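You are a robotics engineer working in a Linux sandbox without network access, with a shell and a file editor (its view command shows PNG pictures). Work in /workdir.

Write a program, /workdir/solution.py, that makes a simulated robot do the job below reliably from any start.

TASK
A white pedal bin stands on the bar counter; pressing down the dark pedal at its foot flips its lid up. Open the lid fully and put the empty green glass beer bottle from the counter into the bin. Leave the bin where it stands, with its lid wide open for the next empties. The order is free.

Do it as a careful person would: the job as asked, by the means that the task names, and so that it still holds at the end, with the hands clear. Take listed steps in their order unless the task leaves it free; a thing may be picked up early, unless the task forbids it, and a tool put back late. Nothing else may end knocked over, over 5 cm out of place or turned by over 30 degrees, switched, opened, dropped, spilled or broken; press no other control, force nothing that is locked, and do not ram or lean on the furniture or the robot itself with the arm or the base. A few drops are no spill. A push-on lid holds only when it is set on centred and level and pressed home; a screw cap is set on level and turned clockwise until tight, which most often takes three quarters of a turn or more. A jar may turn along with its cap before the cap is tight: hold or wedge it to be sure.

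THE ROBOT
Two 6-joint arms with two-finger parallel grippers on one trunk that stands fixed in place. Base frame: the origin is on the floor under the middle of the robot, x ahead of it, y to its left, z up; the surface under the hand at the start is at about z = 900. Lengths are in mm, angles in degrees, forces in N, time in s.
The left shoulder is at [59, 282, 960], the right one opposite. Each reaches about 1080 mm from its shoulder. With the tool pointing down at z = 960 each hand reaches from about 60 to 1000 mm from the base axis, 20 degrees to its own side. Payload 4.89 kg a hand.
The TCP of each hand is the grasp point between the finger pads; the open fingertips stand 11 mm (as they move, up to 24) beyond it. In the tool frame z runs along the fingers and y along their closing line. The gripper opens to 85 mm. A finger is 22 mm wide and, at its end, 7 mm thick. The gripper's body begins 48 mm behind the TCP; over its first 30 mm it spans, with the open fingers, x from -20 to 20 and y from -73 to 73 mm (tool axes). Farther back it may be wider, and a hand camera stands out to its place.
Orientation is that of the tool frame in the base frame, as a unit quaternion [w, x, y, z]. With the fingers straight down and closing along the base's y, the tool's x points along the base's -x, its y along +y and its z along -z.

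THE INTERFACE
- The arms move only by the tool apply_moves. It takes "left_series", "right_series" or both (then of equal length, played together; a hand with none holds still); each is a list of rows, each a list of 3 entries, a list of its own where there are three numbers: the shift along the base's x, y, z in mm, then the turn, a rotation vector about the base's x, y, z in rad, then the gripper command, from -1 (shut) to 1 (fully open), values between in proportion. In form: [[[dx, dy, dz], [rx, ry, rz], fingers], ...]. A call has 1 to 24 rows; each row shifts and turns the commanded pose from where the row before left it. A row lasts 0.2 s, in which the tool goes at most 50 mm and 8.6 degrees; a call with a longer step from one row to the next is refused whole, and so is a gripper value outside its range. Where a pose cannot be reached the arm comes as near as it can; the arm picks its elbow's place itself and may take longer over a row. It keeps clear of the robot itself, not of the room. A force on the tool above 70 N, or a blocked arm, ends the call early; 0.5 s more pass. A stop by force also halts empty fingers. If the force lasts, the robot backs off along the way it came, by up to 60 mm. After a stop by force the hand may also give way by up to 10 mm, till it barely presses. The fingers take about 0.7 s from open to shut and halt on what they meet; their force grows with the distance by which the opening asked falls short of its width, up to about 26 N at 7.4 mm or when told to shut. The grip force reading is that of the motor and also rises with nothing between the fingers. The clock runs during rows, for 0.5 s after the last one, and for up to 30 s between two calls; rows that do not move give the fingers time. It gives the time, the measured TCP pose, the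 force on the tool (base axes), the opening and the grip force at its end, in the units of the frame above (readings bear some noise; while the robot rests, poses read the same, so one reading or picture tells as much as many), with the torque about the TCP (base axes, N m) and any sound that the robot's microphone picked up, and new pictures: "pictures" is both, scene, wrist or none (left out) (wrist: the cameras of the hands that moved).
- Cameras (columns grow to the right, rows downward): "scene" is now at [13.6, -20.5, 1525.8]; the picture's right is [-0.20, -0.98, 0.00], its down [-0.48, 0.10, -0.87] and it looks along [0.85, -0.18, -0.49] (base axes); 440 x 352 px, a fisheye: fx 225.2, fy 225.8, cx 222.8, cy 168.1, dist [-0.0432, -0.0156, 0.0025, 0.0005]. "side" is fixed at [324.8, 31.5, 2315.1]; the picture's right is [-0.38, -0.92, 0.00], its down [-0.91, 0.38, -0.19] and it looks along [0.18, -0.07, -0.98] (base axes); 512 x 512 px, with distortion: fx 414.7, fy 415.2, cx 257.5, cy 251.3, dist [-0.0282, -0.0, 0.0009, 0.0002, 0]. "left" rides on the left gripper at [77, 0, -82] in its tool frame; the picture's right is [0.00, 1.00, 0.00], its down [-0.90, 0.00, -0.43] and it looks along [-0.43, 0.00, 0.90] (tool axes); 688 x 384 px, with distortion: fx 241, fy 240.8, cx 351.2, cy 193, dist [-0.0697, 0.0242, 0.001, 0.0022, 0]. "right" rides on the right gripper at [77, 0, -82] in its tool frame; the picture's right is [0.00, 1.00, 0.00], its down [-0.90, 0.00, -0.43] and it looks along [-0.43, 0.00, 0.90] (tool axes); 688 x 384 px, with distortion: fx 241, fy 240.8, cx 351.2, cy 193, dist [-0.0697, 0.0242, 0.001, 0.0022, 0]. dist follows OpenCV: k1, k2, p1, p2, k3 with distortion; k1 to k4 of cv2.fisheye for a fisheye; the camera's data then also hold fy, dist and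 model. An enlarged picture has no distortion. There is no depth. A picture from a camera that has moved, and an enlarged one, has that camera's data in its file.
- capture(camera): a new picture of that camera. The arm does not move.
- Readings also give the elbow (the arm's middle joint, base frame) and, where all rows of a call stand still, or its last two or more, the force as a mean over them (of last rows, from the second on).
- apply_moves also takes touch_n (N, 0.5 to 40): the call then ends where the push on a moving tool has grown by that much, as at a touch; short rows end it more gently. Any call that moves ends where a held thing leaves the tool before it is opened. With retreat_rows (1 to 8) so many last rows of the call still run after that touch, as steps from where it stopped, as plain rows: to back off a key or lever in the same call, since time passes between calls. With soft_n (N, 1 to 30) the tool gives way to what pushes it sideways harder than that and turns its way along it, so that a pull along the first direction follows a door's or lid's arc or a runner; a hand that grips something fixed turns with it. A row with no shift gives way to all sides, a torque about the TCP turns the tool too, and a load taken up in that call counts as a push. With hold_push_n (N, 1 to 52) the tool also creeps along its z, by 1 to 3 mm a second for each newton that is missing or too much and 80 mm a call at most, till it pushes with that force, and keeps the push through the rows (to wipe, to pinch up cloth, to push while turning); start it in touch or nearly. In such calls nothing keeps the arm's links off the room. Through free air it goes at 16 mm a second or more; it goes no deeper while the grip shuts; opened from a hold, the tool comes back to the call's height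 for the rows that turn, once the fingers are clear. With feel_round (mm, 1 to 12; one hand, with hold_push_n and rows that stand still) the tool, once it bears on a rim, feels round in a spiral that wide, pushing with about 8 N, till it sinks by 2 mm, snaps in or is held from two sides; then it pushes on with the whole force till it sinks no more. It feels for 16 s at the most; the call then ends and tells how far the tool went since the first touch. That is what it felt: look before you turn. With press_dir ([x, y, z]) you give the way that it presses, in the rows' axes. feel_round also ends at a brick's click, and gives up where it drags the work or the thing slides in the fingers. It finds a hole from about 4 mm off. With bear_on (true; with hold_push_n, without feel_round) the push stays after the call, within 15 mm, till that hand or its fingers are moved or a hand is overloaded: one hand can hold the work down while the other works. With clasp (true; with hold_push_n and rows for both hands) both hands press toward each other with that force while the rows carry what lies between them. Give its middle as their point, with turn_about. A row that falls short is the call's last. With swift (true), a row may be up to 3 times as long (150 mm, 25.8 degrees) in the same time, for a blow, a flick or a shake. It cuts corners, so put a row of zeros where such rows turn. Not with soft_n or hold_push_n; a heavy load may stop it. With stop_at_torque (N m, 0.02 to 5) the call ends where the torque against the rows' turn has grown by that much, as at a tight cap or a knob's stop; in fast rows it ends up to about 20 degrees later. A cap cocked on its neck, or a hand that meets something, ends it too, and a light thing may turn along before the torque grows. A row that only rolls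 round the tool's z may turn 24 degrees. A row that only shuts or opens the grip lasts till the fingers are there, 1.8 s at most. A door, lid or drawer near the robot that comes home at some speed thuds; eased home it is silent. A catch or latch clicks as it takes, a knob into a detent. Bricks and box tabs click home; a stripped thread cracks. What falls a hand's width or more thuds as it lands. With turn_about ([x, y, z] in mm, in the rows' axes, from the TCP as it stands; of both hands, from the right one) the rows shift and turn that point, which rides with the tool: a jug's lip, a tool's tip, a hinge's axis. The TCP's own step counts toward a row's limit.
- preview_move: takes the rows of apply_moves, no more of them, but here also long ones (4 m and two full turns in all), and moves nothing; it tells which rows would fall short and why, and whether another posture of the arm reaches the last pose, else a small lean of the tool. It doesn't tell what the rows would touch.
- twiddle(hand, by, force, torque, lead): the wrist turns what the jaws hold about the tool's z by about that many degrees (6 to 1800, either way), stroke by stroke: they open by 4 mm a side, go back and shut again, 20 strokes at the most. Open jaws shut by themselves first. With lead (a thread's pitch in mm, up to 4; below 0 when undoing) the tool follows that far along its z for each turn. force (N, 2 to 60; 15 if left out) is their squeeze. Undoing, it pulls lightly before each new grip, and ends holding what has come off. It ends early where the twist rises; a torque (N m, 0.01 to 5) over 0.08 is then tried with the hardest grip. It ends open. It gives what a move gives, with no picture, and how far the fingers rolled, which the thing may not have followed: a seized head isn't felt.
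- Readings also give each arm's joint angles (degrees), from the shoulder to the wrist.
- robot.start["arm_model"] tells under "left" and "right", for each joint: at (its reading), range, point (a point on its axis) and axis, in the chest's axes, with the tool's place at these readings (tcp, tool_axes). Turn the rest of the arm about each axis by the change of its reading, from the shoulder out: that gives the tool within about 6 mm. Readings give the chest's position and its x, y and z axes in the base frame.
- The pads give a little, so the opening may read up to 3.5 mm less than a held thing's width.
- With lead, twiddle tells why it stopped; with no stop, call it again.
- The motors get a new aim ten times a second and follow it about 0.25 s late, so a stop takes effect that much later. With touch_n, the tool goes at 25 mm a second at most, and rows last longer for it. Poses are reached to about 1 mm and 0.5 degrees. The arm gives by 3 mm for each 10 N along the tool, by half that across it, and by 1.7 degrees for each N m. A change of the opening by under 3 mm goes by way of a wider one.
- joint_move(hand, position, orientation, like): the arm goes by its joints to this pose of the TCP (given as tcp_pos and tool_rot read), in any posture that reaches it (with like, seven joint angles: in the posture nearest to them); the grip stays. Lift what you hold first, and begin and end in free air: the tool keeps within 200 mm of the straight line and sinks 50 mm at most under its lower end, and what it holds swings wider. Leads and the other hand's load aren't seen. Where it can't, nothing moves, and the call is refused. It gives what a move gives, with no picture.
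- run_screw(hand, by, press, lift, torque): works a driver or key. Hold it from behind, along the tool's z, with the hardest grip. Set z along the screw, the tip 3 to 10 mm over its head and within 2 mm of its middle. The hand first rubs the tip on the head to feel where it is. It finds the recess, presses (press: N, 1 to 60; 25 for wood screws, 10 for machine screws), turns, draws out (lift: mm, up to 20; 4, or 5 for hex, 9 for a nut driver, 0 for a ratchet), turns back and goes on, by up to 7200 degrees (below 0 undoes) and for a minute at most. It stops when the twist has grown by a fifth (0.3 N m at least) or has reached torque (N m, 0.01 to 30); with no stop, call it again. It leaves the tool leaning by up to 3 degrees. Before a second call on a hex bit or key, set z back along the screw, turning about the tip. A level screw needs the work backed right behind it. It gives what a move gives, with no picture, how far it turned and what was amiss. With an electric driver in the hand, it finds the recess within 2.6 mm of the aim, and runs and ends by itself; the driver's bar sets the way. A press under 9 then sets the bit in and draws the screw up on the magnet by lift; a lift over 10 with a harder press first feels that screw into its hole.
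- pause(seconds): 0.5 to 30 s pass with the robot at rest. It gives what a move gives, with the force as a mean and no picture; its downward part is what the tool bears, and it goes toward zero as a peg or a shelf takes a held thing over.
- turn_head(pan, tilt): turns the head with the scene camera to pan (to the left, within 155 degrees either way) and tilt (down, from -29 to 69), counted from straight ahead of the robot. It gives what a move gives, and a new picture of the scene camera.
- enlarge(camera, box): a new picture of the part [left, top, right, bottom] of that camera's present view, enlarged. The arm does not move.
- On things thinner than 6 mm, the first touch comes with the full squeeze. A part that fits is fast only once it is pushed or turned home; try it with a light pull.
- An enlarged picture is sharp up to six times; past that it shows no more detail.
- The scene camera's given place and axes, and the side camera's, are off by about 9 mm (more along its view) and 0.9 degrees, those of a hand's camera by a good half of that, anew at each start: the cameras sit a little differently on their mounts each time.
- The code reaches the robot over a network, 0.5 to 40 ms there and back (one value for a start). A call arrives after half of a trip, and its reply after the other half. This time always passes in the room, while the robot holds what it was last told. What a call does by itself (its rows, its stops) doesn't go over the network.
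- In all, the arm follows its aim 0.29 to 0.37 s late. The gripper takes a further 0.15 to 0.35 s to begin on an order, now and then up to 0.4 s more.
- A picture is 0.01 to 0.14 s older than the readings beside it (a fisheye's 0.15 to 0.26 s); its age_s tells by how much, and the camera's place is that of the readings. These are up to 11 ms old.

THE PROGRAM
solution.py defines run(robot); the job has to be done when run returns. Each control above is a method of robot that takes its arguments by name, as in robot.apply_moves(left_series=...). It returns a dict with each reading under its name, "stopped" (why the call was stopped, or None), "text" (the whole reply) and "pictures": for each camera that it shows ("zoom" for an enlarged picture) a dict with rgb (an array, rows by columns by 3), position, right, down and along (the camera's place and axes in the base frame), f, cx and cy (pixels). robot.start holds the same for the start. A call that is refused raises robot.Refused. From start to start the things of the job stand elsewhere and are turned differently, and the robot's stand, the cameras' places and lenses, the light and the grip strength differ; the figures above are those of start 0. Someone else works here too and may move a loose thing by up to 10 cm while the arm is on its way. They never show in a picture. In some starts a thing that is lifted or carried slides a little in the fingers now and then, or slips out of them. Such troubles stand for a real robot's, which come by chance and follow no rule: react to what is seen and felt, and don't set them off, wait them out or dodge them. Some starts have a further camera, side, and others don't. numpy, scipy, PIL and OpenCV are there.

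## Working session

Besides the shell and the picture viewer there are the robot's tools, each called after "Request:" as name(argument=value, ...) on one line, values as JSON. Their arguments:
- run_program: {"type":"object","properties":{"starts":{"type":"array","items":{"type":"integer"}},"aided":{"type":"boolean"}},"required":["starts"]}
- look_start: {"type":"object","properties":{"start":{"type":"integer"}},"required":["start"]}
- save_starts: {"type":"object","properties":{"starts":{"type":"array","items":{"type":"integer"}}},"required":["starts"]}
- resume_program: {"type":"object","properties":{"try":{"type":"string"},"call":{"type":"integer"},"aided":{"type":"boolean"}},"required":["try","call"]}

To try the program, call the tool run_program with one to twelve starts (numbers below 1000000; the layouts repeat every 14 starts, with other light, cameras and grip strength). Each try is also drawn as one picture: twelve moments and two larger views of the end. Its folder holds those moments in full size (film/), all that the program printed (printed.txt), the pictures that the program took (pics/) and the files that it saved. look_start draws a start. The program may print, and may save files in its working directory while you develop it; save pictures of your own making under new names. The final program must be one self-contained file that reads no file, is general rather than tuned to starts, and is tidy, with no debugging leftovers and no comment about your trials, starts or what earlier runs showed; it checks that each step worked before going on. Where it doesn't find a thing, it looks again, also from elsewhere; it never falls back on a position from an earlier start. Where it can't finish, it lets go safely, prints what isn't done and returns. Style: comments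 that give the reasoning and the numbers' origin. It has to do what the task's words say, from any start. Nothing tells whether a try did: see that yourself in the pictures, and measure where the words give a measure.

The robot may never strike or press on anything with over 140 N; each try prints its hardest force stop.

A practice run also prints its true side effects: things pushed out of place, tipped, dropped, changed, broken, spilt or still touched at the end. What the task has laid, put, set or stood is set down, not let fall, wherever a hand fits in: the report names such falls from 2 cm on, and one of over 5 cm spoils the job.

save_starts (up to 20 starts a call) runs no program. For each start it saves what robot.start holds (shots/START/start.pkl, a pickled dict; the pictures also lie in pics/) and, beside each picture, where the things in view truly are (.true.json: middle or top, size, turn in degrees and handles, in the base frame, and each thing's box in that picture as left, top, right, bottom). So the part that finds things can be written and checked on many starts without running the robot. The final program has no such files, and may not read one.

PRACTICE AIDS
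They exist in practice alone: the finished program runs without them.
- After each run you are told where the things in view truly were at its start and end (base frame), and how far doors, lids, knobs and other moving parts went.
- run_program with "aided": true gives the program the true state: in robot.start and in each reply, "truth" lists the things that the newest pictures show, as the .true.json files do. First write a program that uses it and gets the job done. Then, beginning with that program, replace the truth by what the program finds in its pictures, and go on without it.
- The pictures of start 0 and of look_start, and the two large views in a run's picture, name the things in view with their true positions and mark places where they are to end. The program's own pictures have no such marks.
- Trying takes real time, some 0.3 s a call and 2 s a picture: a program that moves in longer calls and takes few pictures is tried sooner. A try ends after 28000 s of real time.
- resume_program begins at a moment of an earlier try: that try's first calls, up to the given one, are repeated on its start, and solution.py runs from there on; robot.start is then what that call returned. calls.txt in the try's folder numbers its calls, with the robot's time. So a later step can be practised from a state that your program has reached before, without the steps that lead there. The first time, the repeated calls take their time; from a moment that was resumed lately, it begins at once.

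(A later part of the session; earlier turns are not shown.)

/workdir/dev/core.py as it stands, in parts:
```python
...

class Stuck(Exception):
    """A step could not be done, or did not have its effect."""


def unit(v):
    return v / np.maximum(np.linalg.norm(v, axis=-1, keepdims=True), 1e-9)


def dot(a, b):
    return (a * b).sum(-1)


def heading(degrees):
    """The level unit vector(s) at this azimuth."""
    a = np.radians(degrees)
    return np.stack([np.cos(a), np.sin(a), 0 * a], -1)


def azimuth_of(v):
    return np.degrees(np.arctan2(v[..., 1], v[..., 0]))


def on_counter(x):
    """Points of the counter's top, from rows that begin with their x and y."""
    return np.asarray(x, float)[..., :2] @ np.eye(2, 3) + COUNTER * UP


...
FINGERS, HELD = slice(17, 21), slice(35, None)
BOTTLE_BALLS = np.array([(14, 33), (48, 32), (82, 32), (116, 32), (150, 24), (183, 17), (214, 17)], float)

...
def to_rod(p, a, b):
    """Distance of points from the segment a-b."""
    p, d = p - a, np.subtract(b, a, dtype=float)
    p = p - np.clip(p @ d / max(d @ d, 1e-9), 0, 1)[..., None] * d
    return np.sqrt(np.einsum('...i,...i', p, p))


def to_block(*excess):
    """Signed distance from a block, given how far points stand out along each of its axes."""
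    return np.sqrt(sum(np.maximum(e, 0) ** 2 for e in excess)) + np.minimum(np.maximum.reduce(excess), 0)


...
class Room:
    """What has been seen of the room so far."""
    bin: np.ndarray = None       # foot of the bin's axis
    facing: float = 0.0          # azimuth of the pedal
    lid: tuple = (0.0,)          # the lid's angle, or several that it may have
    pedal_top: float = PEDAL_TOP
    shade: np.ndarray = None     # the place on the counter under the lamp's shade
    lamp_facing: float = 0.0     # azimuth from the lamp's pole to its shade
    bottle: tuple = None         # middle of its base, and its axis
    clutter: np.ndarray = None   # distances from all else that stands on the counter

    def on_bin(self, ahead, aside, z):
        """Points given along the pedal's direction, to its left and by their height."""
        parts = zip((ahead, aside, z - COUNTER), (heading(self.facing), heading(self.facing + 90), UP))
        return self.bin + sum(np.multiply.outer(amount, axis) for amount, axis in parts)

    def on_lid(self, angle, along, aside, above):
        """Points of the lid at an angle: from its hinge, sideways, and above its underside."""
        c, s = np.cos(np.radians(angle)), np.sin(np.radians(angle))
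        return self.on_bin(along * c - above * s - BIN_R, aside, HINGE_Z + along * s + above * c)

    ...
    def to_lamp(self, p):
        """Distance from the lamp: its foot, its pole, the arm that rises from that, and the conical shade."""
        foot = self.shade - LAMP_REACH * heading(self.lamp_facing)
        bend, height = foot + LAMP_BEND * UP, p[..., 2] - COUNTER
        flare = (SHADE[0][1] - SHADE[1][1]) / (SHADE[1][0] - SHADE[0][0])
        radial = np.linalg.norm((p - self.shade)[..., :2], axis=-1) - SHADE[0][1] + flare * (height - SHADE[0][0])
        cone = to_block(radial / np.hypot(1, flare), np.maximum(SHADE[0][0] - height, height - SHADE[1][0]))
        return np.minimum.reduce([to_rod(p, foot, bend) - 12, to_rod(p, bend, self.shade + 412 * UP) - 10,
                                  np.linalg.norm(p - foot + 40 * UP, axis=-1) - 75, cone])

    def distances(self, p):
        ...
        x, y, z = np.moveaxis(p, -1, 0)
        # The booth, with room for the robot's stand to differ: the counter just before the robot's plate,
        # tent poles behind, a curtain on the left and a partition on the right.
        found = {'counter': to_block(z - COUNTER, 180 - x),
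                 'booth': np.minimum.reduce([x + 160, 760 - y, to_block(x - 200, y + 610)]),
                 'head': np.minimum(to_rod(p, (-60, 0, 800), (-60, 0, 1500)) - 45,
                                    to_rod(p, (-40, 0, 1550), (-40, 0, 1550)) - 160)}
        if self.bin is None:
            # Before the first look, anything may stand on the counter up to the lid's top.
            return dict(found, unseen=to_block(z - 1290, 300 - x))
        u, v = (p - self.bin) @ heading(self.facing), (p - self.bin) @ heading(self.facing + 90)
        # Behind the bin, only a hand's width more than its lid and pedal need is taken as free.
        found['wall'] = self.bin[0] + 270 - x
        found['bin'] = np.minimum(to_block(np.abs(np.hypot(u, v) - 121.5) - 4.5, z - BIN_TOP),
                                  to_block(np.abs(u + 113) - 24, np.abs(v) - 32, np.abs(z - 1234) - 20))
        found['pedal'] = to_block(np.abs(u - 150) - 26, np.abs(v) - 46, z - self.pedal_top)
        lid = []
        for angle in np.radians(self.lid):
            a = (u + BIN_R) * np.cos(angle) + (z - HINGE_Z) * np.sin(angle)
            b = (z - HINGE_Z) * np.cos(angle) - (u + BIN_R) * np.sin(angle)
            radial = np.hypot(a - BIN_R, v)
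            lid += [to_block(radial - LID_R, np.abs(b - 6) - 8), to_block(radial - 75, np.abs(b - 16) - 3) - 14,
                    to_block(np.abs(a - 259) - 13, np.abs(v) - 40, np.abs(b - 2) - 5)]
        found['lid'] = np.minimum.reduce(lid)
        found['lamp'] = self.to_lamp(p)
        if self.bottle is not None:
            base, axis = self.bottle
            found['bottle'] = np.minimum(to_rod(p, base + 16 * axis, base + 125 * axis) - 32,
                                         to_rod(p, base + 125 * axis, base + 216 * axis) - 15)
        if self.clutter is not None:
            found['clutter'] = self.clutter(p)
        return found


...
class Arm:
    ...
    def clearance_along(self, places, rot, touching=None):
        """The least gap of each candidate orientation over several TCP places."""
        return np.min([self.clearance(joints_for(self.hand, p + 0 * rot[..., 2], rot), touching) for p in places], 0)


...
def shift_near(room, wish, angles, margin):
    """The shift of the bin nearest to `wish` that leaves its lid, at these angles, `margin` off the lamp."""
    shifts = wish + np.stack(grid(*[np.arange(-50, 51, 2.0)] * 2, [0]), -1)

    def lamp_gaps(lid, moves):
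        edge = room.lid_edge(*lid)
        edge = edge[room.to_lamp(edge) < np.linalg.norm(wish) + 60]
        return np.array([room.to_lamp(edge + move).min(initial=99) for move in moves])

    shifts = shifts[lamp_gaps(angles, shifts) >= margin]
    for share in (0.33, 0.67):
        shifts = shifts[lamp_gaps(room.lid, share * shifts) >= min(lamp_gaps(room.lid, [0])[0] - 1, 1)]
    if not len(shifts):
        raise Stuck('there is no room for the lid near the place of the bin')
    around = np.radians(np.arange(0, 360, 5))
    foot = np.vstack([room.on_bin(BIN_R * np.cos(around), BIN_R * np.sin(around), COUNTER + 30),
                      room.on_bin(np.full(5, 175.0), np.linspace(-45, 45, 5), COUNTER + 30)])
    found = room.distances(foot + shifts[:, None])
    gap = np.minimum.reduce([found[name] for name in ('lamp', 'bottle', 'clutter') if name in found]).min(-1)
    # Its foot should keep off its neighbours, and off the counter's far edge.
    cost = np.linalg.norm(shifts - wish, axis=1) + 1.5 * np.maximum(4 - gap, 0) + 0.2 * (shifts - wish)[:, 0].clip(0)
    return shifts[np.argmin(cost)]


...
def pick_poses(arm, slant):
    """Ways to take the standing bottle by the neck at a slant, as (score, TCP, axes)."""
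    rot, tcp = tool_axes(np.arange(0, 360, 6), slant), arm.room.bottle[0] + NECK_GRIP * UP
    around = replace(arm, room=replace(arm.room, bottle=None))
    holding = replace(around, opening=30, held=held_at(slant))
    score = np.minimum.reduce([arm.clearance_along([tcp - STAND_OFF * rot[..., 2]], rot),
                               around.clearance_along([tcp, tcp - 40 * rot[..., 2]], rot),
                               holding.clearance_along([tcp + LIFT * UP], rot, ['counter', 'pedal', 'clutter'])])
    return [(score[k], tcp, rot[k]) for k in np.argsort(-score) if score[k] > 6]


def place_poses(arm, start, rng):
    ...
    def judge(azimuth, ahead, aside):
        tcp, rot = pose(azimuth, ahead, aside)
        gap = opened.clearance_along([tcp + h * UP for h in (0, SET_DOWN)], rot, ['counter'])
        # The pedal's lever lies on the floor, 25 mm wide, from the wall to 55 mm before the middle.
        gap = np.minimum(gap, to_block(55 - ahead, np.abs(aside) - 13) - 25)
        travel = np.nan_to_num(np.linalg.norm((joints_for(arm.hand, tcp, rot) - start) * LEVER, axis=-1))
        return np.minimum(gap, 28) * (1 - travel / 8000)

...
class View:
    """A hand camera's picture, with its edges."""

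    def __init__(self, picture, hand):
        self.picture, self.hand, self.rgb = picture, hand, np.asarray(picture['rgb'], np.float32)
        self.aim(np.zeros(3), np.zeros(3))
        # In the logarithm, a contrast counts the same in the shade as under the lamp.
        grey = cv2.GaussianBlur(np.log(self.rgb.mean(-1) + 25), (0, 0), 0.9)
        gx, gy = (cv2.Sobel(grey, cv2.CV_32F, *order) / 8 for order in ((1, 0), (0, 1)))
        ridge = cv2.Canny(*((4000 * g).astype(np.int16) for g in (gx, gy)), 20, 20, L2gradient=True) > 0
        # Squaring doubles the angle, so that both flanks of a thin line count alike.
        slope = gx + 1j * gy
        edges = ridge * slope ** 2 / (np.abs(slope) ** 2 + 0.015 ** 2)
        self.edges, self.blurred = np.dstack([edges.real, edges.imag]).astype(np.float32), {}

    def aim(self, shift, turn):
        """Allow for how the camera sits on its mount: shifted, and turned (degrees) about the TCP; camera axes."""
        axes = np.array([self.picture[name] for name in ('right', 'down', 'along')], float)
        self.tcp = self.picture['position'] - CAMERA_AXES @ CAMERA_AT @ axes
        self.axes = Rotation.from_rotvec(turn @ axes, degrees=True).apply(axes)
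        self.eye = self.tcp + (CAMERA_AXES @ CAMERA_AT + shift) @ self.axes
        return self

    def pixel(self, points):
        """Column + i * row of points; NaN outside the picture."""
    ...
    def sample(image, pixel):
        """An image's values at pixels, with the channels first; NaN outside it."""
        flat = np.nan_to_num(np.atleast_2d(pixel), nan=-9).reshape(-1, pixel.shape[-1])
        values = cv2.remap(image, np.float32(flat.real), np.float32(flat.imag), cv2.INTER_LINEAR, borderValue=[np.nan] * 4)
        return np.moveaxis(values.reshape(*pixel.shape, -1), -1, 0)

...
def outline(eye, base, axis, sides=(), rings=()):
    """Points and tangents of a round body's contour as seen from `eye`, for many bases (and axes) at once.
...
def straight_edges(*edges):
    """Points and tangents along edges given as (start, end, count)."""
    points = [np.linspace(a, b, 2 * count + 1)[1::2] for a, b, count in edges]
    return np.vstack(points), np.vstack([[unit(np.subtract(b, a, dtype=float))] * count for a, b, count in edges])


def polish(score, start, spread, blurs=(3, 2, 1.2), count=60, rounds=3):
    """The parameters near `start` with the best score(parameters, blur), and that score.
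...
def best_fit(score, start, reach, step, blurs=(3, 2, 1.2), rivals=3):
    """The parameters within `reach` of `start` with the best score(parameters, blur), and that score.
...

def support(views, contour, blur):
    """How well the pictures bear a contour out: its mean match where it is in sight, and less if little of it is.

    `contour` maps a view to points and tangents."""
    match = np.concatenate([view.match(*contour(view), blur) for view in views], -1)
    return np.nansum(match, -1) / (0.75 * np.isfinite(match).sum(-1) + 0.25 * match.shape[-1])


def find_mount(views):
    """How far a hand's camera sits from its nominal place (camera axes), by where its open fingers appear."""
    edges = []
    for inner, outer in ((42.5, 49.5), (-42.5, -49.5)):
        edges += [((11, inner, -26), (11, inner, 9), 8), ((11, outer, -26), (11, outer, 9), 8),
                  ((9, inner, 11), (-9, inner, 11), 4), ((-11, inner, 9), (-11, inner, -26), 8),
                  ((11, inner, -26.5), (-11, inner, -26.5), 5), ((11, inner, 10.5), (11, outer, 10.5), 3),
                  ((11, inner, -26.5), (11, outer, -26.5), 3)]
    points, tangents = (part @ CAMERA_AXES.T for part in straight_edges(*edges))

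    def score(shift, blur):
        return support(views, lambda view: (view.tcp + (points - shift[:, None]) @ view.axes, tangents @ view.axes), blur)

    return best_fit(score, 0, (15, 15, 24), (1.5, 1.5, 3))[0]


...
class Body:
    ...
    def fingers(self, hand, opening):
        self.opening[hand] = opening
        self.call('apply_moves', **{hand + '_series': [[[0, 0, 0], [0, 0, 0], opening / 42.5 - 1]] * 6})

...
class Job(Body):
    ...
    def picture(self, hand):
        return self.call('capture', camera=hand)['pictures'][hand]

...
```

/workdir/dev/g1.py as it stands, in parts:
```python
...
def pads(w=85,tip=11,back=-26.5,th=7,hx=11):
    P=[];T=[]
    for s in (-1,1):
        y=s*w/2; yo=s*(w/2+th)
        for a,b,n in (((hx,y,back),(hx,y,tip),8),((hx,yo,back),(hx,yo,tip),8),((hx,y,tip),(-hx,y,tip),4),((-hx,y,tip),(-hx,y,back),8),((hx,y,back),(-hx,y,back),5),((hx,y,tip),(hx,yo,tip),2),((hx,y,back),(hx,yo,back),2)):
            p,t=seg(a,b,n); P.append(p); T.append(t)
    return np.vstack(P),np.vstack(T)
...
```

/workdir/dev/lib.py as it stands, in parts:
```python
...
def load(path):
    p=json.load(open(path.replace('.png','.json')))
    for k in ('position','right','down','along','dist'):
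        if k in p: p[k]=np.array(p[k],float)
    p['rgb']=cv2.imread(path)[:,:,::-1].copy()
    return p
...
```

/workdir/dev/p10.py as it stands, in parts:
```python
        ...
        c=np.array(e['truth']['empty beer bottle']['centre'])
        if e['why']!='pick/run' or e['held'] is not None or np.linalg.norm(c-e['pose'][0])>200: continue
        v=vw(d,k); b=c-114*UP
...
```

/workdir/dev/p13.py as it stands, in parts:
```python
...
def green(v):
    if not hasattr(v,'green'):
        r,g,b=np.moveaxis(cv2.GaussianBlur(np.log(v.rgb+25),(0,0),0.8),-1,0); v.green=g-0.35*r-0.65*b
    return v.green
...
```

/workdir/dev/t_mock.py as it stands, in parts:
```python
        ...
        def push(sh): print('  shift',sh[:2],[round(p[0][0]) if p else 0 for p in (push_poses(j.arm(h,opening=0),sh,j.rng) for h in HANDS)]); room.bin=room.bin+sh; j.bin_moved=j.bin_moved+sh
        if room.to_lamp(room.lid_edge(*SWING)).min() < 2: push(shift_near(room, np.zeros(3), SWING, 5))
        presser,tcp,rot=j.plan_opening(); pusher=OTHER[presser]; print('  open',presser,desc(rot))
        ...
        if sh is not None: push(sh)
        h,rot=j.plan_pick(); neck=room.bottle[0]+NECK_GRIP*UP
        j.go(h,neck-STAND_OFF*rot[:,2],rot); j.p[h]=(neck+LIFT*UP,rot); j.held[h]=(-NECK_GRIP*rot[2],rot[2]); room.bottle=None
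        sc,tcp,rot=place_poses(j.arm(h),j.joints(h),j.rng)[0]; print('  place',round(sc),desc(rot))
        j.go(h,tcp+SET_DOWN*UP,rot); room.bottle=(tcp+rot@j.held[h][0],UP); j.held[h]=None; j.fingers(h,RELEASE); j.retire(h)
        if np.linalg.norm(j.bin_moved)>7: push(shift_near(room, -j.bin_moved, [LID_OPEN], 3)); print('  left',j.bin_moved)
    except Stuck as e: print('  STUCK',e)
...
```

```bash
cd /workdir/dev; cp -r parts parts_aided_backup; python3 - <<'E'
s=open('parts/10_const.py').read()
a=s.index('class Stuck')
head='''"""Open the pedal bin fully and stand the empty bottle in it.

The hands' cameras find the bin, its pedal and lid, the bottle and their tall neighbours by fitting each
thing's outline to the edges in several pictures. Every way is planned around these, and every contact is
felt for. After each step the robot looks again and takes the next step from what it sees.
Lengths are in mm, angles in degrees (joint angles in radians) and forces in N, in the base frame.
"""
from dataclasses import dataclass, replace

import cv2
import numpy as np
from scipy.optimize import minimize
from scipy.spatial.transform import Rotation, Slerp

UP = np.array([0.0, 0.0, 1.0])
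HANDS = ('left', 'right')
OTHER = {'left': 'right', 'right': 'left'}

# From the robot's description: the counter's height, how far shut fingertips stand beyond the TCP, and
# the hand camera's place and axes (rows: right, down, along) in the tool frame.
COUNTER, FINGERTIP = 900.0, 24.0
CAMERA_AT = np.array([77.0, 0.0, -81.3])
CAMERA_AXES = np.array([[0, 1, 0], [-0.903, 0, -0.43], [-0.43, 0, 0.903]])

# The things' own sizes, as measured on them; where they stand is always taken from pictures.
BIN_R, BIN_TOP, BIN_FLOOR = 125.0, 1245.0, 924.0
HINGE_Z, LID_R = 1249.0, 128.0
LID_RINGS = np.array([(0, 126), (12, 124), (22, 106)], float)   # height over the underside, radius
LID_BY_PEDAL, LID_OPEN = 68.0, 94.0                             # with the pedal down, and on its stop
SWING = np.linspace(0, LID_OPEN, 32)
PEDAL_AT, PEDAL_TOP, PEDAL_TRAVEL = 151.0, 944.0, 30.0          # its middle from the bin's axis
LAMP_REACH, LAMP_BEND, LAMP_HEAD = 144.0, 297.0, 412.0          # pole to shade; heights of the arm's ends
SHADE = ((372.0, 39.5), (423.0, 15.0))                          # height and radius, below and above
CLUTTER = 72.0                                                  # the height of cups, bowls and tins

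# The bottle is 228 high. Gripped at 202, the pads cover the straight top of its neck, and the hand
# need only dip into the bin. It can slide by about 35 before it leaves the pads.
NECK_GRIP, PLAY = 202.0, 35.0
SLANTS = (-35, -25, -12, 0, 15, 30)                             # of the tool against the bottle

# Where a planned way ends and the straight approach begins: over the pedal, off the lid, off the bin's
# wall, off the neck, over the bottle's place (above the clutter) and over the bin's floor (beyond PLAY).
HOVER, LID_OFF, PUSH_OFF, STAND_OFF, LIFT, SET_DOWN = 55.0, 45.0, 35.0, 85.0, 125.0, 40.0
RELEASE = 48.0                                                  # opening that frees the neck by 10 a side


'''
open('parts/10_const.py','w').write(head+s[a:])

s=open('parts/20_arm.py').read()
s=s.replace("BOTTLE_BALLS = np.array([(14, 33), (48, 32), (82, 32), (116, 32), (150, 24), (183, 17), (214, 17)], float)",
"# Height and radius along the bottle; the first ball allows for its sliding down in the fingers.\nBOTTLE_BALLS = np.array([(15 - PLAY, 33), (14, 33), (48, 32), (82, 32), (116, 32), (150, 24), (183, 17), (214, 17)])")
open('parts/20_arm.py','w').write(s)

s=open('parts/30_room.py').read()
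s=s.replace('''    shade: np.ndarray = None     # the place on the counter under the lamp's shade
    lamp_facing: float = 0.0     # azimuth from the lamp's pole to its shade
    bottle: tuple = None         # middle of its base, and its axis
    clutter: np.ndarray = None   # distances from all else that stands on the counter
''','''    lamp: tuple = None           # the place on the counter under its shade, and the azimuth from its pole to there
    napkins: tuple = None        # their place on the counter and their azimuth
    bottle: np.ndarray = None    # middle of its base
''')
s=s.replace('''        foot = self.shade - LAMP_REACH * heading(self.lamp_facing)
''','''        if self.lamp is None:
            return np.full(p.shape[:-1], 999.0)
        shade, facing = self.lamp
        foot = shade - LAMP_REACH * heading(facing)
''').replace("(p - self.shade)","(p - shade)").replace("self.shade + 412 * UP","shade + LAMP_HEAD * UP")
s=s.replace('''            # Before the first look, anything may stand on the counter up to the lid's top.
            return dict(found, unseen=to_block(z - 1290, 300 - x))''','''            # Before the first look, anything may stand on the counter, up to the height of the lamp.
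            return dict(found, unseen=to_block(z - COUNTER - SHADE[1][0], 300 - x))''')
a=s.index("        if self.bottle is not None:"); b=s.index("        return found")
s=s[:a]+'''        # Low things are not looked for: they may stand anywhere but close round the bin and its pedal.
        found['clutter'] = to_block(z - COUNTER - CLUTTER, 260 - x, 150 - np.hypot(u - u.clip(0, PEDAL_AT), v))
        if self.napkins is not None:
            place, facing = self.napkins
            found['napkins'] = to_block(np.abs((p - place) @ heading(facing)) - 77,
                                        np.abs((p - place) @ heading(facing + 90)) - 28, z - COUNTER - 129)
        if self.bottle is not None:
            found['bottle'] = np.minimum(to_rod(p, self.bottle + 16 * UP, self.bottle + 125 * UP) - 32,
                                         to_rod(p, self.bottle + 125 * UP, self.bottle + 216 * UP) - 15)
'''+s[b:]
s=s.replace("np.abs(u - 150) - 26","np.abs(u - PEDAL_AT) - 25")
open('parts/30_room.py','w').write(s)

s=open('parts/40_plan.py').read()
s=s.replace("('lamp', 'bottle', 'clutter')","('lamp', 'bottle', 'napkins')")
s=s.replace("arm.room.bottle[0] + NECK_GRIP * UP","arm.room.bottle + NECK_GRIP * UP")
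s=s.replace("holding.clearance_along([tcp + LIFT * UP], rot, ['counter', 'pedal', 'clutter'])","holding.clearance_along([tcp + h * UP for h in (LIFT / 2, LIFT)], rot, ['counter', 'clutter'])")
s=s.replace("for h in (0, SET_DOWN)], rot, ['counter'])","for h in (0, SET_DOWN / 2, SET_DOWN)], rot, ['counter'])")
open('parts/40_plan.py','w').write(s)
E
cat > t_plan.py <<'E'
from core import *
from lib import truth
def true_room(th):
    b=th['pedal bin']
    room=Room(np.r_[b['centre'][:2],900.],b['yaw']-90.)
    room.lamp=np.r_[th['bar lamp switch']['centre'][:2],900.]+[-4,140,0],104.
    room.bottle=np.r_[th['empty beer bottle']['centre'][:2],900.]
    n=th['paper napkins']; room.napkins=on_counter(n['centre']),n['yaw']
    return room
def desc(rot): return f"az{azimuth_of(rot[:,2]):.0f} t{np.degrees(np.arccos(-rot[2,2])):.0f}"
E
sed -i 's/room.bottle\[0\]+NECK/room.bottle+NECK/; s/room.bottle=(tcp+rot@j.held\[h\]\[0\],UP)/room.bottle=tcp+rot@j.held[h][0]/; s/SWING, 5))/SWING, 6))/; s/\[LID_OPEN\], 3)/[LID_OPEN], 5)/' t_mock.py
cat parts/[1-7]*.py > core.py; export OMP_NUM_THREADS=1 OPENBLAS_NUM_THREADS=1
(python3 t_mock.py 0 1 2 3 4 6 7 > o1.txt 2>&1 & python3 t_mock.py 5 8 9 10 11 12 13 > o2.txt 2>&1; wait); cat o1.txt o2.txt | tr '\n' ' ' | sed 's/layout/\nL/g; s/  */ /g; s/route //g; s/strain//g; s/clear/c/g'
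```

```text
L 0 opening 9 open left az-90 t44 left len 1104 c 24  0.61 1.9s pick left 22 -35.0 -156.0 place 22 az-101 t35 left len 1104 c 24  0.60 1.5s 18s 
L 1 shift [18. 0.] [21, 21] opening 23 open left az-102 t23 shift [-6. 24.24871131] [0, 21] left len 936 c 14  0.74 1.1s pick left 9 -35.0 150.0 place 9 az-38 t35 left len 928 c 14  0.75 1.5s left len 1104 c 15  0.00 0.6s shift [ -2. -24.24871131] [22, 20] left [10. 0. 0.] 43s 
L 2 opening 23 open right az-18 t24 right len 984 c 39  0.62 1.6s pick right 23 -25.0 -144.0 place 23 az-72 t25 right len 984 c 39  0.62 0.8s 14s 
L 3 shift [-2. 16.] [0, 21] opening 23 open right az8 t33 right len 784 c 39  0.65 1.3s pick right 25 -0.0 0.0 place 27 az-180 t0 right len 616 c 38  0.76 1.0s shift [ 2. -16.] [21, 21] left [0. 0. 0.] 26s 
L 4 opening 22 open right az-35 t45 shift [4. 6.] [20, 21] STUCK neither hand can bring the bottle into the bin 8s 
L 6 opening 22 open left az-38 t33 left len 920 c 23  0.63 2.0s pick left 25 -12.0 72.0 place 27 az44 t12 left len 720 c 14  0.65 1.7s 20s 
L 7 opening 23 open right az-7 t26 right len 928 c 39  0.69 1.4s pick right 26 15.0 -144.0 place 26 az-83 t15 right len 776 c 37  0.69 1.1s 18s 
L 5 shift [ 0. 24.] [0, 21] opening 10 open left az-97 t35 left len 1184 c 29  0.51 1.8s pick left 25 -35.0 -96.0 place 26 az-115 t35 left len 1152 c 29  0.52 1.0s shift [ 0. -24.] [19, 18] left [0. 0. 0.] 21s 
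L 8 opening 22 open left az-60 t41 shift [ 0. 28.] [0, 21] right len 808 c 27  0.72 0.7s pick right 13 -12.0 -48.0 place 14 az-62 t12 right len 784 c 28  0.77 0.9s shift [ -0. -28.] [19, 18] left [0. 0. 0.] 24s 
L 9 opening 18 open left az-72 t36 left len 672 c 17  0.77 2.2s pick left 25 -12.0 102.0 place 26 az-82 t12 left len 792 c 14  0.65 1.6s 20s 
L 10 opening 23 open right az-18 t24 right len 848 c 37  0.63 1.3s pick right 25 -25.0 -84.0 place 26 az-71 t25 right len 808 c 32  0.64 1.0s 15s 
L 11 shift [-12. 12.] [0, 10] opening 23 open left az-82 t30 right len 1288 c 24  0.52 3.0s pick right 15 -35.0 126.0 place 15 az-71 t35 right len 1224 c 24  0.62 1.2s shift [-2. -4.] [22, 0] left [-14. 8. 0.] 19s 
L 12 opening 18 open left az-39 t27 left len 640 c 21  0.75 1.4s pick left 25 -12.0 174.0 place 27 az-72 t12 left len 648 c 24  0.72 1.3s 17s 
L 13 opening 23 open right az-5 t25 right len 992 c 29  0.64 1.3s pick right 25 -25.0 -138.0 place 25 az-72 t25 right len 984 c 29  0.65 0.5s 13s 
```

```bash
cd /workdir/dev; sed -i "s/rot, \['counter', 'clutter'\])/rot, ['counter', 'clutter', 'pedal'])/" parts/40_plan.py; sed -i 's/260 - x, 150 - np.hypot/260 - x, 170 - np.hypot/' parts/30_room.py
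cat parts/[1-7]*.py > core.py; export OMP_NUM_THREADS=1 OPENBLAS_NUM_THREADS=1
(python3 t_mock.py 0 1 4 > o1.txt 2>&1 & python3 t_mock.py 5 8 9 12 > o2.txt 2>&1; wait); cat o1.txt o2.txt | tr '\n' ' ' | sed 's/layout/\nL/g; s/  */ /g; s/route //g; s/strain//g; s/clear/c/g'
```

```text
L 0 opening 13 open left az-95 t44 left len 1112 c 26  0.62 2.1s pick left 21 -35.0 -156.0 place 21 az-99 t35 left len 1072 c 25  0.61 0.8s 19s 
L 1 shift [18. 0.] [21, 21] opening 23 open left az-81 t25 shift [-6. 24.24871131] [0, 21] right len 864 c 17  0.73 1.1s pick right 8 -35.0 -114.0 place 9 az-86 t35 right len 880 c 14  0.71 1.4s right len 984 c 14  0.00 0.7s shift [ -2. -24.24871131] [22, 20] left [10. 0. 0.] 50s 
L 4 opening 22 open right az-35 t42 left len 1128 c 30  0.75 4.7s pick left 25 -25.0 -12.0 place 26 az-63 t25 left len 1120 c 35  0.78 1.9s 22s 
L 5 shift [ 0. 24.] [0, 21] opening 15 open left az-99 t38 left len 1184 c 29  0.51 1.9s pick left 25 -35.0 -96.0 place 26 az-115 t35 left len 1152 c 29  0.51 1.1s shift [ 0. -24.] [19, 18] left [0. 0. 0.] 22s 
L 8 opening 22 open left az-70 t38 left len 784 c 33  0.81 1.6s pick left 25 -25.0 -54.0 place 26 az-45 t25 left len 672 c 20  1.00 1.0s 17s 
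L 9 opening 20 open left az-66 t44 left len 808 c 29  0.72 2.0s pick left 25 -12.0 -96.0 place 27 az-49 t12 left len 648 c 38  0.80 0.9s 20s 
L 12 opening 20 open left az-55 t42 left len 632 c 23  0.76 2.1s pick left 25 -12.0 174.0 place 27 az-69 t12 left len 624 c 27  0.77 1.2s 21s 
```

```bash
cd /workdir/dev; python3 - <<'E'
s=open('parts/50_view.py').read()
s=s.replace('''        self.picture, self.hand, self.rgb = picture, hand, np.asarray(picture['rgb'], np.float32)
''','''        self.picture, self.hand, self.rgb = picture, hand, np.asarray(picture['rgb'], np.float32)
''')
s=s.replace('''        self.edges, self.blurred = np.dstack([edges.real, edges.imag]).astype(np.float32), {}
''','''        self.edges, self.blurred = np.dstack([edges.real, edges.imag]).astype(np.float32), {}
        # How yellowish green each pixel is, whatever its brightness: the colour of the bottle's lip.
        self.green = cv2.GaussianBlur(np.log(self.rgb + 25), (0, 0), 0.8) @ np.float32([-0.35, 1, -0.65])
''').replace('"""A hand camera\'s picture, with its edges."""','"""A hand camera\'s picture, with its edges and its green."""')
a=s.index("def support("); b=s.index("def find_mount")
s=s[:a]+'''def mean_in_sight(matches):
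    """The mean over the points that are in sight in each view; less, if few of them are."""
    match = np.concatenate(matches, -1)
    return np.nansum(match, -1) / (0.75 * np.isfinite(match).sum(-1) + 0.25 * match.shape[-1])


def support(views, contour, blur):
    """How well the pictures bear a contour out, from 0 to 1. `contour` maps a view to points and tangents."""
    return mean_in_sight([view.match(*contour(view), blur) for view in views])


'''+s[b:]
s=s.replace('''    edges = []
    for inner, outer''','''    edges = []      # of the two pads: 22 wide, 7 thick, 85 apart, from 26 behind the TCP to 11 beyond it
    for inner, outer''')
open('parts/50_view.py','w').write(s)
E
cat > parts/55_find.py <<'E'


# ---------------------------------------------------------------- finding things

# The contours below are in each thing's own sizes, with heights counted from its foot. Rings are taken
# on the side that faces the camera, on the far side, or all round.
NEAR, FAR, ROUND = np.arange(-70, 71, 10.0), np.arange(110, 251, 10.0), np.arange(0, 360, 30.0)
# The middle of the counter, and how far from it a thing is looked for: as far as the arms reach.
MIDDLE, ANYWHERE = np.array([600.0, 0.0, COUNTER]), 480


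def rectangle(a, b, c, counts):
    """The edges of a rectangle, given three corners in a row and the numbers of points on its sides."""
    d = np.add(a, c) - b
    return [(a, b, counts[0]), (b, c, counts[1]), (c, d, counts[0]), (d, a, counts[1])]


def placed(contour, origin, azimuth):
    """A contour turned to many azimuths and set at as many origins."""
    axes = np.stack(np.broadcast_arrays(heading(azimuth), heading(azimuth + 90), UP), -2)
    return origin[..., None, :] + contour[0] @ axes, contour[1] @ axes


def joined(*contours):
    return tuple(np.concatenate(parts, -2) for parts in zip(*contours))


def past_bin(room, view, contour):
    """The contour with those points blanked that the bin hides from the camera."""
    points, tangents = contour
    start, way = (points - room.bin)[..., :2], view.eye - points
    length2 = dot(way[..., :2], way[..., :2])
    nearest = -dot(start, way[..., :2]) / length2
    half_chord = np.sqrt(np.maximum(nearest ** 2 + ((BIN_R - 4) ** 2 - dot(start, start)) / length2, 0))
    hidden = (half_chord > 0) & (nearest > 0) & (points[..., 2] + (nearest - half_chord) * way[..., 2] < BIN_TOP)
    return np.where(hidden[..., None], np.nan, points), tangents


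def bin_contour(view, base):
    """The white wall between its dark foot and its dark rim, which looks the same whatever the lid does."""
    return outline(view.eye, base, UP, [((25, 122.5), (330, 122.5), 14)], [(22, 122.5, NEAR), (336, 123, NEAR)])


def find_bin(views, near, reach):
    """The foot of the bin's axis, and the score."""
    def score(place, blur):
        return support(views, lambda view: bin_contour(view, on_counter(place)), blur)

    place, top = best_fit(score, near[:2], (reach, reach), (10, 10), (5, 3, 1.5))
    return on_counter(place), top


def find_turns(views, base):
    """How each hand's camera is turned on its mount: so that all pictures agree on one place of the bin."""
    def score(x, blur):
        def contour(view):
            points, tangents = bin_contour(view, on_counter(x))
            turn = np.radians(x[:, 2:5] if view.hand == 'left' else x[:, 5:]) @ view.axes
            return points - np.cross(turn[:, None], points - view.tcp), tangents

        return support(views, contour, blur)

    # The mounts are said to be off by about half a degree, which shifts the bin by about 4 mm.
    x = polish(score, np.r_[base[:2], np.zeros(6)], [4, 4] + [0.5] * 6, count=150, rounds=6)[0]
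    return {'left': x[2:5], 'right': x[5:]}


def lid_contour(room, angle):
    """The edge of the lid's underside."""
    around = np.radians(np.arange(0, 360, 8))
    ring, on = (room.on_lid(angle, BIN_R + 125.5 * np.cos(a), 125.5 * np.sin(a), 0) for a in (around, around + 0.01))
    return ring, unit(on - ring)


def find_lid(views, room):
    """The lid's angle, and the score: by the edge of the raised lid, or by the dome of the shut one."""
    def score(angle, blur):
        return support(views, lambda view: past_bin(room, view, lid_contour(room, angle)), blur)

    (angle,), top = best_fit(score, 58, 42, 1)
    shut = support(views, lambda view: outline(view.eye, room.bin[None], UP, rings=[(370, 109, FAR)]), 1.2)[0]
    return (0.0, shut) if shut > top else (angle, top)


def find_facing(views, room):
    """The azimuth of the pedal, and the score: by the pedal, the hinge block opposite it, and the lid or its tab."""
    contour = straight_edges(*rectangle((127, -45, 44), (127, 45, 44), (175, 45, 44), (8, 6)),
                             *rectangle((-124, -33, 311), (-124, 33, 311), (-124, 33, 361), (5, 5)))
    if 0 in room.lid:
        tab = rectangle((124, -37, 353), (124, 37, 353), (146, 37, 353), (5, 3))[1:]
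        contour = joined(contour, straight_edges(*tab))
    if max(room.lid) > LID_BY_PEDAL:
        contour = joined(contour, lid_contour(Room(bin=np.zeros(3)), LID_OPEN))

    def score(x, blur):
        return support(views, lambda view: past_bin(room, view, placed(contour, room.bin, x[:, 0])), blur)

    (facing,), top = best_fit(score, 0, 180, 1.5)
    return facing, top


def find_lamp(views, room):
    """The place under the lamp's shade with the azimuth from its pole to there, and the score."""
    def shade_score(place, blur):
        below, above = (373, 38.5), (423, 14.5)
        return support(views, lambda view: outline(view.eye, on_counter(place), UP, [(below, above, 6)],
                                                   [(*below, NEAR[1::2]), (*above, ROUND[::2])]), blur)

    def stem_score(x, blur):
        foot = shade - LAMP_REACH * heading(x[:, 0])
        bend = foot + LAMP_BEND * UP
        rising = unit(shade + LAMP_HEAD * UP - bend)
        return support(views, lambda view: past_bin(room, view, joined(
            outline(view.eye, foot, UP, [((40, 6.5), (285, 6.5), 10)], [(2, 54, ROUND)]),
            outline(view.eye, bend, rising, [((15, 6.5), (140, 6.5), 12)]))), blur)

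    place, top = best_fit(shade_score, MIDDLE[:2], (ANYWHERE, ANYWHERE), (7, 7), (3.5, 2, 1.2), rivals=5)
    shade = on_counter(place)
    return (shade, best_fit(stem_score, 0, 180, 1.5)[0][0]), top


def find_napkins(views, room):
    """The place and azimuth of the napkins, which stand far above the other clutter, and the score."""
    corners = [(-73, -18, 127), (73, -18, 127), (73, 18, 127), (-73, 18, 127)]
    contour = straight_edges(*rectangle(*corners[:3], (7, 2)), *[((x, y, 20), (x, y, z), 3) for x, y, z in corners])

    def score(x, blur):
        return support(views, lambda view: past_bin(room, view, placed(contour, on_counter(x), x[:, 2])), blur)

    # They matter only within an arm's width of the pedal or the bin's wall.
    x, top = best_fit(score, (*room.bin[:2], 0), (400, 400, 85), (12, 12, 10), (3.5, 2, 1.2), rivals=8)
    return (on_counter(x), x[2]), top


def bottle_score(views, room, base, axis, blur):
    """The nearly clear glass shows by its outline and, with less weight, by the green of its lip."""
    def seen(view, sides=(), rings=()):
        contour = outline(view.eye, base, axis, sides, rings)
        return contour if room is None else past_bin(room, view, contour)

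    def greener(view):
        lip, beside = (view.sample(view.green, view.pixel(seen(view, rings=[(223, r, ROUND)])[0]))[0] for r in (12.5, 23))
        return np.clip((lip - beside) / 0.06, -1, 1)

    sides = [((8, 30.5), (120, 30.5), 8), ((126, 29), (170, 15.5), 3), ((176, 14), (214, 13.5), 4)]
    rings = [(6, 30.5, NEAR[1::3]), (218, 14.3, NEAR[1::2]), (227, 12.5, ROUND), (227.5, 9.8, ROUND)]
    return 0.7 * support(views, lambda view: seen(view, sides, rings), blur) + 0.3 * mean_in_sight(list(map(greener, views)))


def find_bottle(views, room, near, reach, step=6):
    """The base of the bottle where it stands at the height of `near`, and the score. Inside the bin, room is None."""
    def base(place):
        return on_counter(place) + (near[2] - COUNTER) * UP

    place, top = best_fit(lambda x, blur: bottle_score(views, room, base(x), UP, blur),
                          near[:2], (reach, reach), (step, step), (2.5, 1.5, 1.2), rivals=5)
    return base(place), top
E
cat parts/[1-7]*.py > core.py
cat > pd.py <<'E'
from core import *
import json, glob, pickle, os, time
from lib import load, bright, mosaic
from pl import entries, draw, crop
np.set_printoptions(suppress=True, linewidth=160, precision=1)
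def data(): return pickle.load(open('/workdir/dev/data.pkl','rb'))
def vw(d,k,cal='turn'):
    e=d['es'][k]; v=View(load(e['file']),e['hand']); v.e=e
    return v.aim(d['err'][e['hand']],d.get(cal,{}).get(e['hand'],np.zeros(3)))
def surveys(d):
    es=d['es']; return [list(range(k,k+6)) for k in range(len(es)-5) if all(e['why']=='look_from/survey' for e in es[k:k+6]) and es[k]['hand']=='left' and es[k+2]['hand']=='left'and es[k+3]['hand']=='right']
def troom(e):
    th=e['truth']; room=Room(); b=th['pedal bin']; room.bin=np.r_[b['centre'][:2],900.]; room.facing=b['yaw']-90.
    room.lid=(th['pedal bin lid']['now'],)
    if 'bar lamp switch' in th: room.lamp=np.r_[th['bar lamp switch']['centre'][:2],900.]+[-4,140,0],104.
    room.bottle=np.array(th['empty beer bottle']['centre'])-114*UP
    return room
def wrap(a,m=360): return (a+m/2)%m-m/2
E
cat > p14.py <<'E'
from pd import *
import sys
D=data()
for name,d in list(D.items())[int(sys.argv[1])::2]:
    out=name[9:]
    S=surveys(d); S=S[:1]+[s for s in S if troom(d['es'][s[-1]]).lid[0]>5][:1]
    for s in S:
        vs=[vw(d,k) for k in s]; tr=troom(vs[-1].e)
        f,sf=find_facing(vs,tr); f2,sf2=find_facing(vs,replace(tr,lid=(0,35,68,94))); la,sl=find_lid(vs,tr)
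        shut=support(vs, lambda view: outline(view.eye, tr.bin[None], UP, rings=[(370, 109, FAR)]), 1.2)[0]
        out+=f" | face {wrap(f-tr.facing):.1f} {sf:.2f} any {wrap(f2-tr.facing):.1f} {sf2:.2f} lid {la:.0f} {sl:.2f} shut {shut:.2f}"
    for k,e in enumerate(d['es']):
        if e['why'] in('pick/run','put/run') and e['held'] is None and np.linalg.norm(e['truth']['empty beer bottle']['centre']-e['pose'][0])<230:
            v=vw(d,k); tr=troom(e); inb=tr.bottle[2]>910
            p,sb=find_bottle([v],None if inb else tr,tr.bottle+[2,-2,0],110 if not inb else 30,3); out+=f" | {'in' if inb else 'at'} {np.linalg.norm(p-tr.bottle):.0f} {sb:.2f}"
    print(out,flush=True)
E
export OMP_NUM_THREADS=1 OPENBLAS_NUM_THREADS=1; (python3 p14.py 0 > o1.txt 2>&1 & python3 p14.py 1 > o2.txt 2>&1; wait); cat o1.txt o2.txt
```

```text
0 | face -0.6 0.40 any -0.6 0.25 lid 0 0.87 shut 0.87 | face 0.0 0.27 any 0.0 0.23 lid 94 0.36 shut -0.08 | at 1 0.73 | at 1 0.63 | in 1 0.79
5 | face -0.1 0.41 any 0.2 0.30 lid 0 0.81 shut 0.81 | face 0.0 0.24 any 0.1 0.21 lid 93 0.31 shut -0.05 | at 2 0.84 | at 1 0.71 | in 4 0.55
1 | face 0.4 0.38 any 0.5 0.25 lid 0 0.87 shut 0.87 | face 0.2 0.45 any 0.2 0.38 lid 93 0.50 shut 0.00
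8 | face 0.1 0.48 any 0.1 0.34 lid 0 0.83 shut 0.83 | face 0.7 0.54 any 0.7 0.45 lid 95 0.52 shut 0.08 | at 1 0.83 | at 1 0.65 | in 1 0.58
18 | face 0.2 0.48 any 0.0 0.34 lid 0 0.89 shut 0.89 | face 0.1 0.52 any 0.1 0.44 lid 94 0.56 shut 0.01 | at 0 0.72 | at 1 0.63
21 | face 0.1 0.39 any 0.3 0.27 lid 0 0.85 shut 0.85 | face -0.1 0.53 any -0.1 0.45 lid 94 0.66 shut 0.10 | at 0 0.70 | at 4 0.30
24 | face 0.2 0.53 any 0.2 0.37 lid 0 0.87 shut 0.87 | face 0.3 0.54 any 0.3 0.44 lid 94 0.55 shut 0.04 | at 1 0.80 | at 1 0.60 | in 4 0.49
26 | face 0.5 0.52 any 0.6 0.36 lid 0 0.85 shut 0.85 | face 0.4 0.51 any 0.5 0.42 lid 94 0.50 shut 0.05 | at 1 0.75 | at 0 0.73
3 | face 0.6 0.44 any 0.7 0.30 lid 0 0.52 shut 0.52 | face -0.6 0.43 any -0.5 0.37 lid 93 0.47 shut 0.06 | at 1 0.65 | at 2 0.74 | in 4 0.50
0 | face -0.6 0.39 any -0.7 0.24 lid 0 0.86 shut 0.86 | face -0.2 0.25 any -0.3 0.21 lid 93 0.34 shut -0.11 | at 1 0.72 | at 1 0.65
11 | face 0.2 0.41 any 0.2 0.26 lid 0 0.60 shut 0.60
15 | face 0.6 0.37 any 0.8 0.24 lid 0 0.84 shut 0.84 | face 0.4 0.38 any 0.4 0.32 lid 94 0.45 shut -0.01 | at 2 0.77 | at 1 0.39 | in 1 0.70
20 | face 0.4 0.50 any 0.5 0.34 lid 0 0.90 shut 0.90 | face 0.5 0.54 any 0.5 0.45 lid 95 0.55 shut 0.07 | at 1 0.78 | at 1 0.75 | at 1 0.69 | at 1 0.67
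23 | face 0.4 0.48 any 0.4 0.34 lid 0 0.83 shut 0.83 | face 0.2 0.54 any 0.3 0.46 lid 94 0.57 shut 0.05 | at 1 0.70 | at 1 0.68 | in 0 0.55
25 | face 0.2 0.40 any 0.1 0.26 lid 0 0.68 shut 0.68 | face -0.3 0.41 any -0.3 0.37 lid 94 0.41 shut 0.05 | at 0 0.72 | at 1 0.65 | in 2 0.71
```

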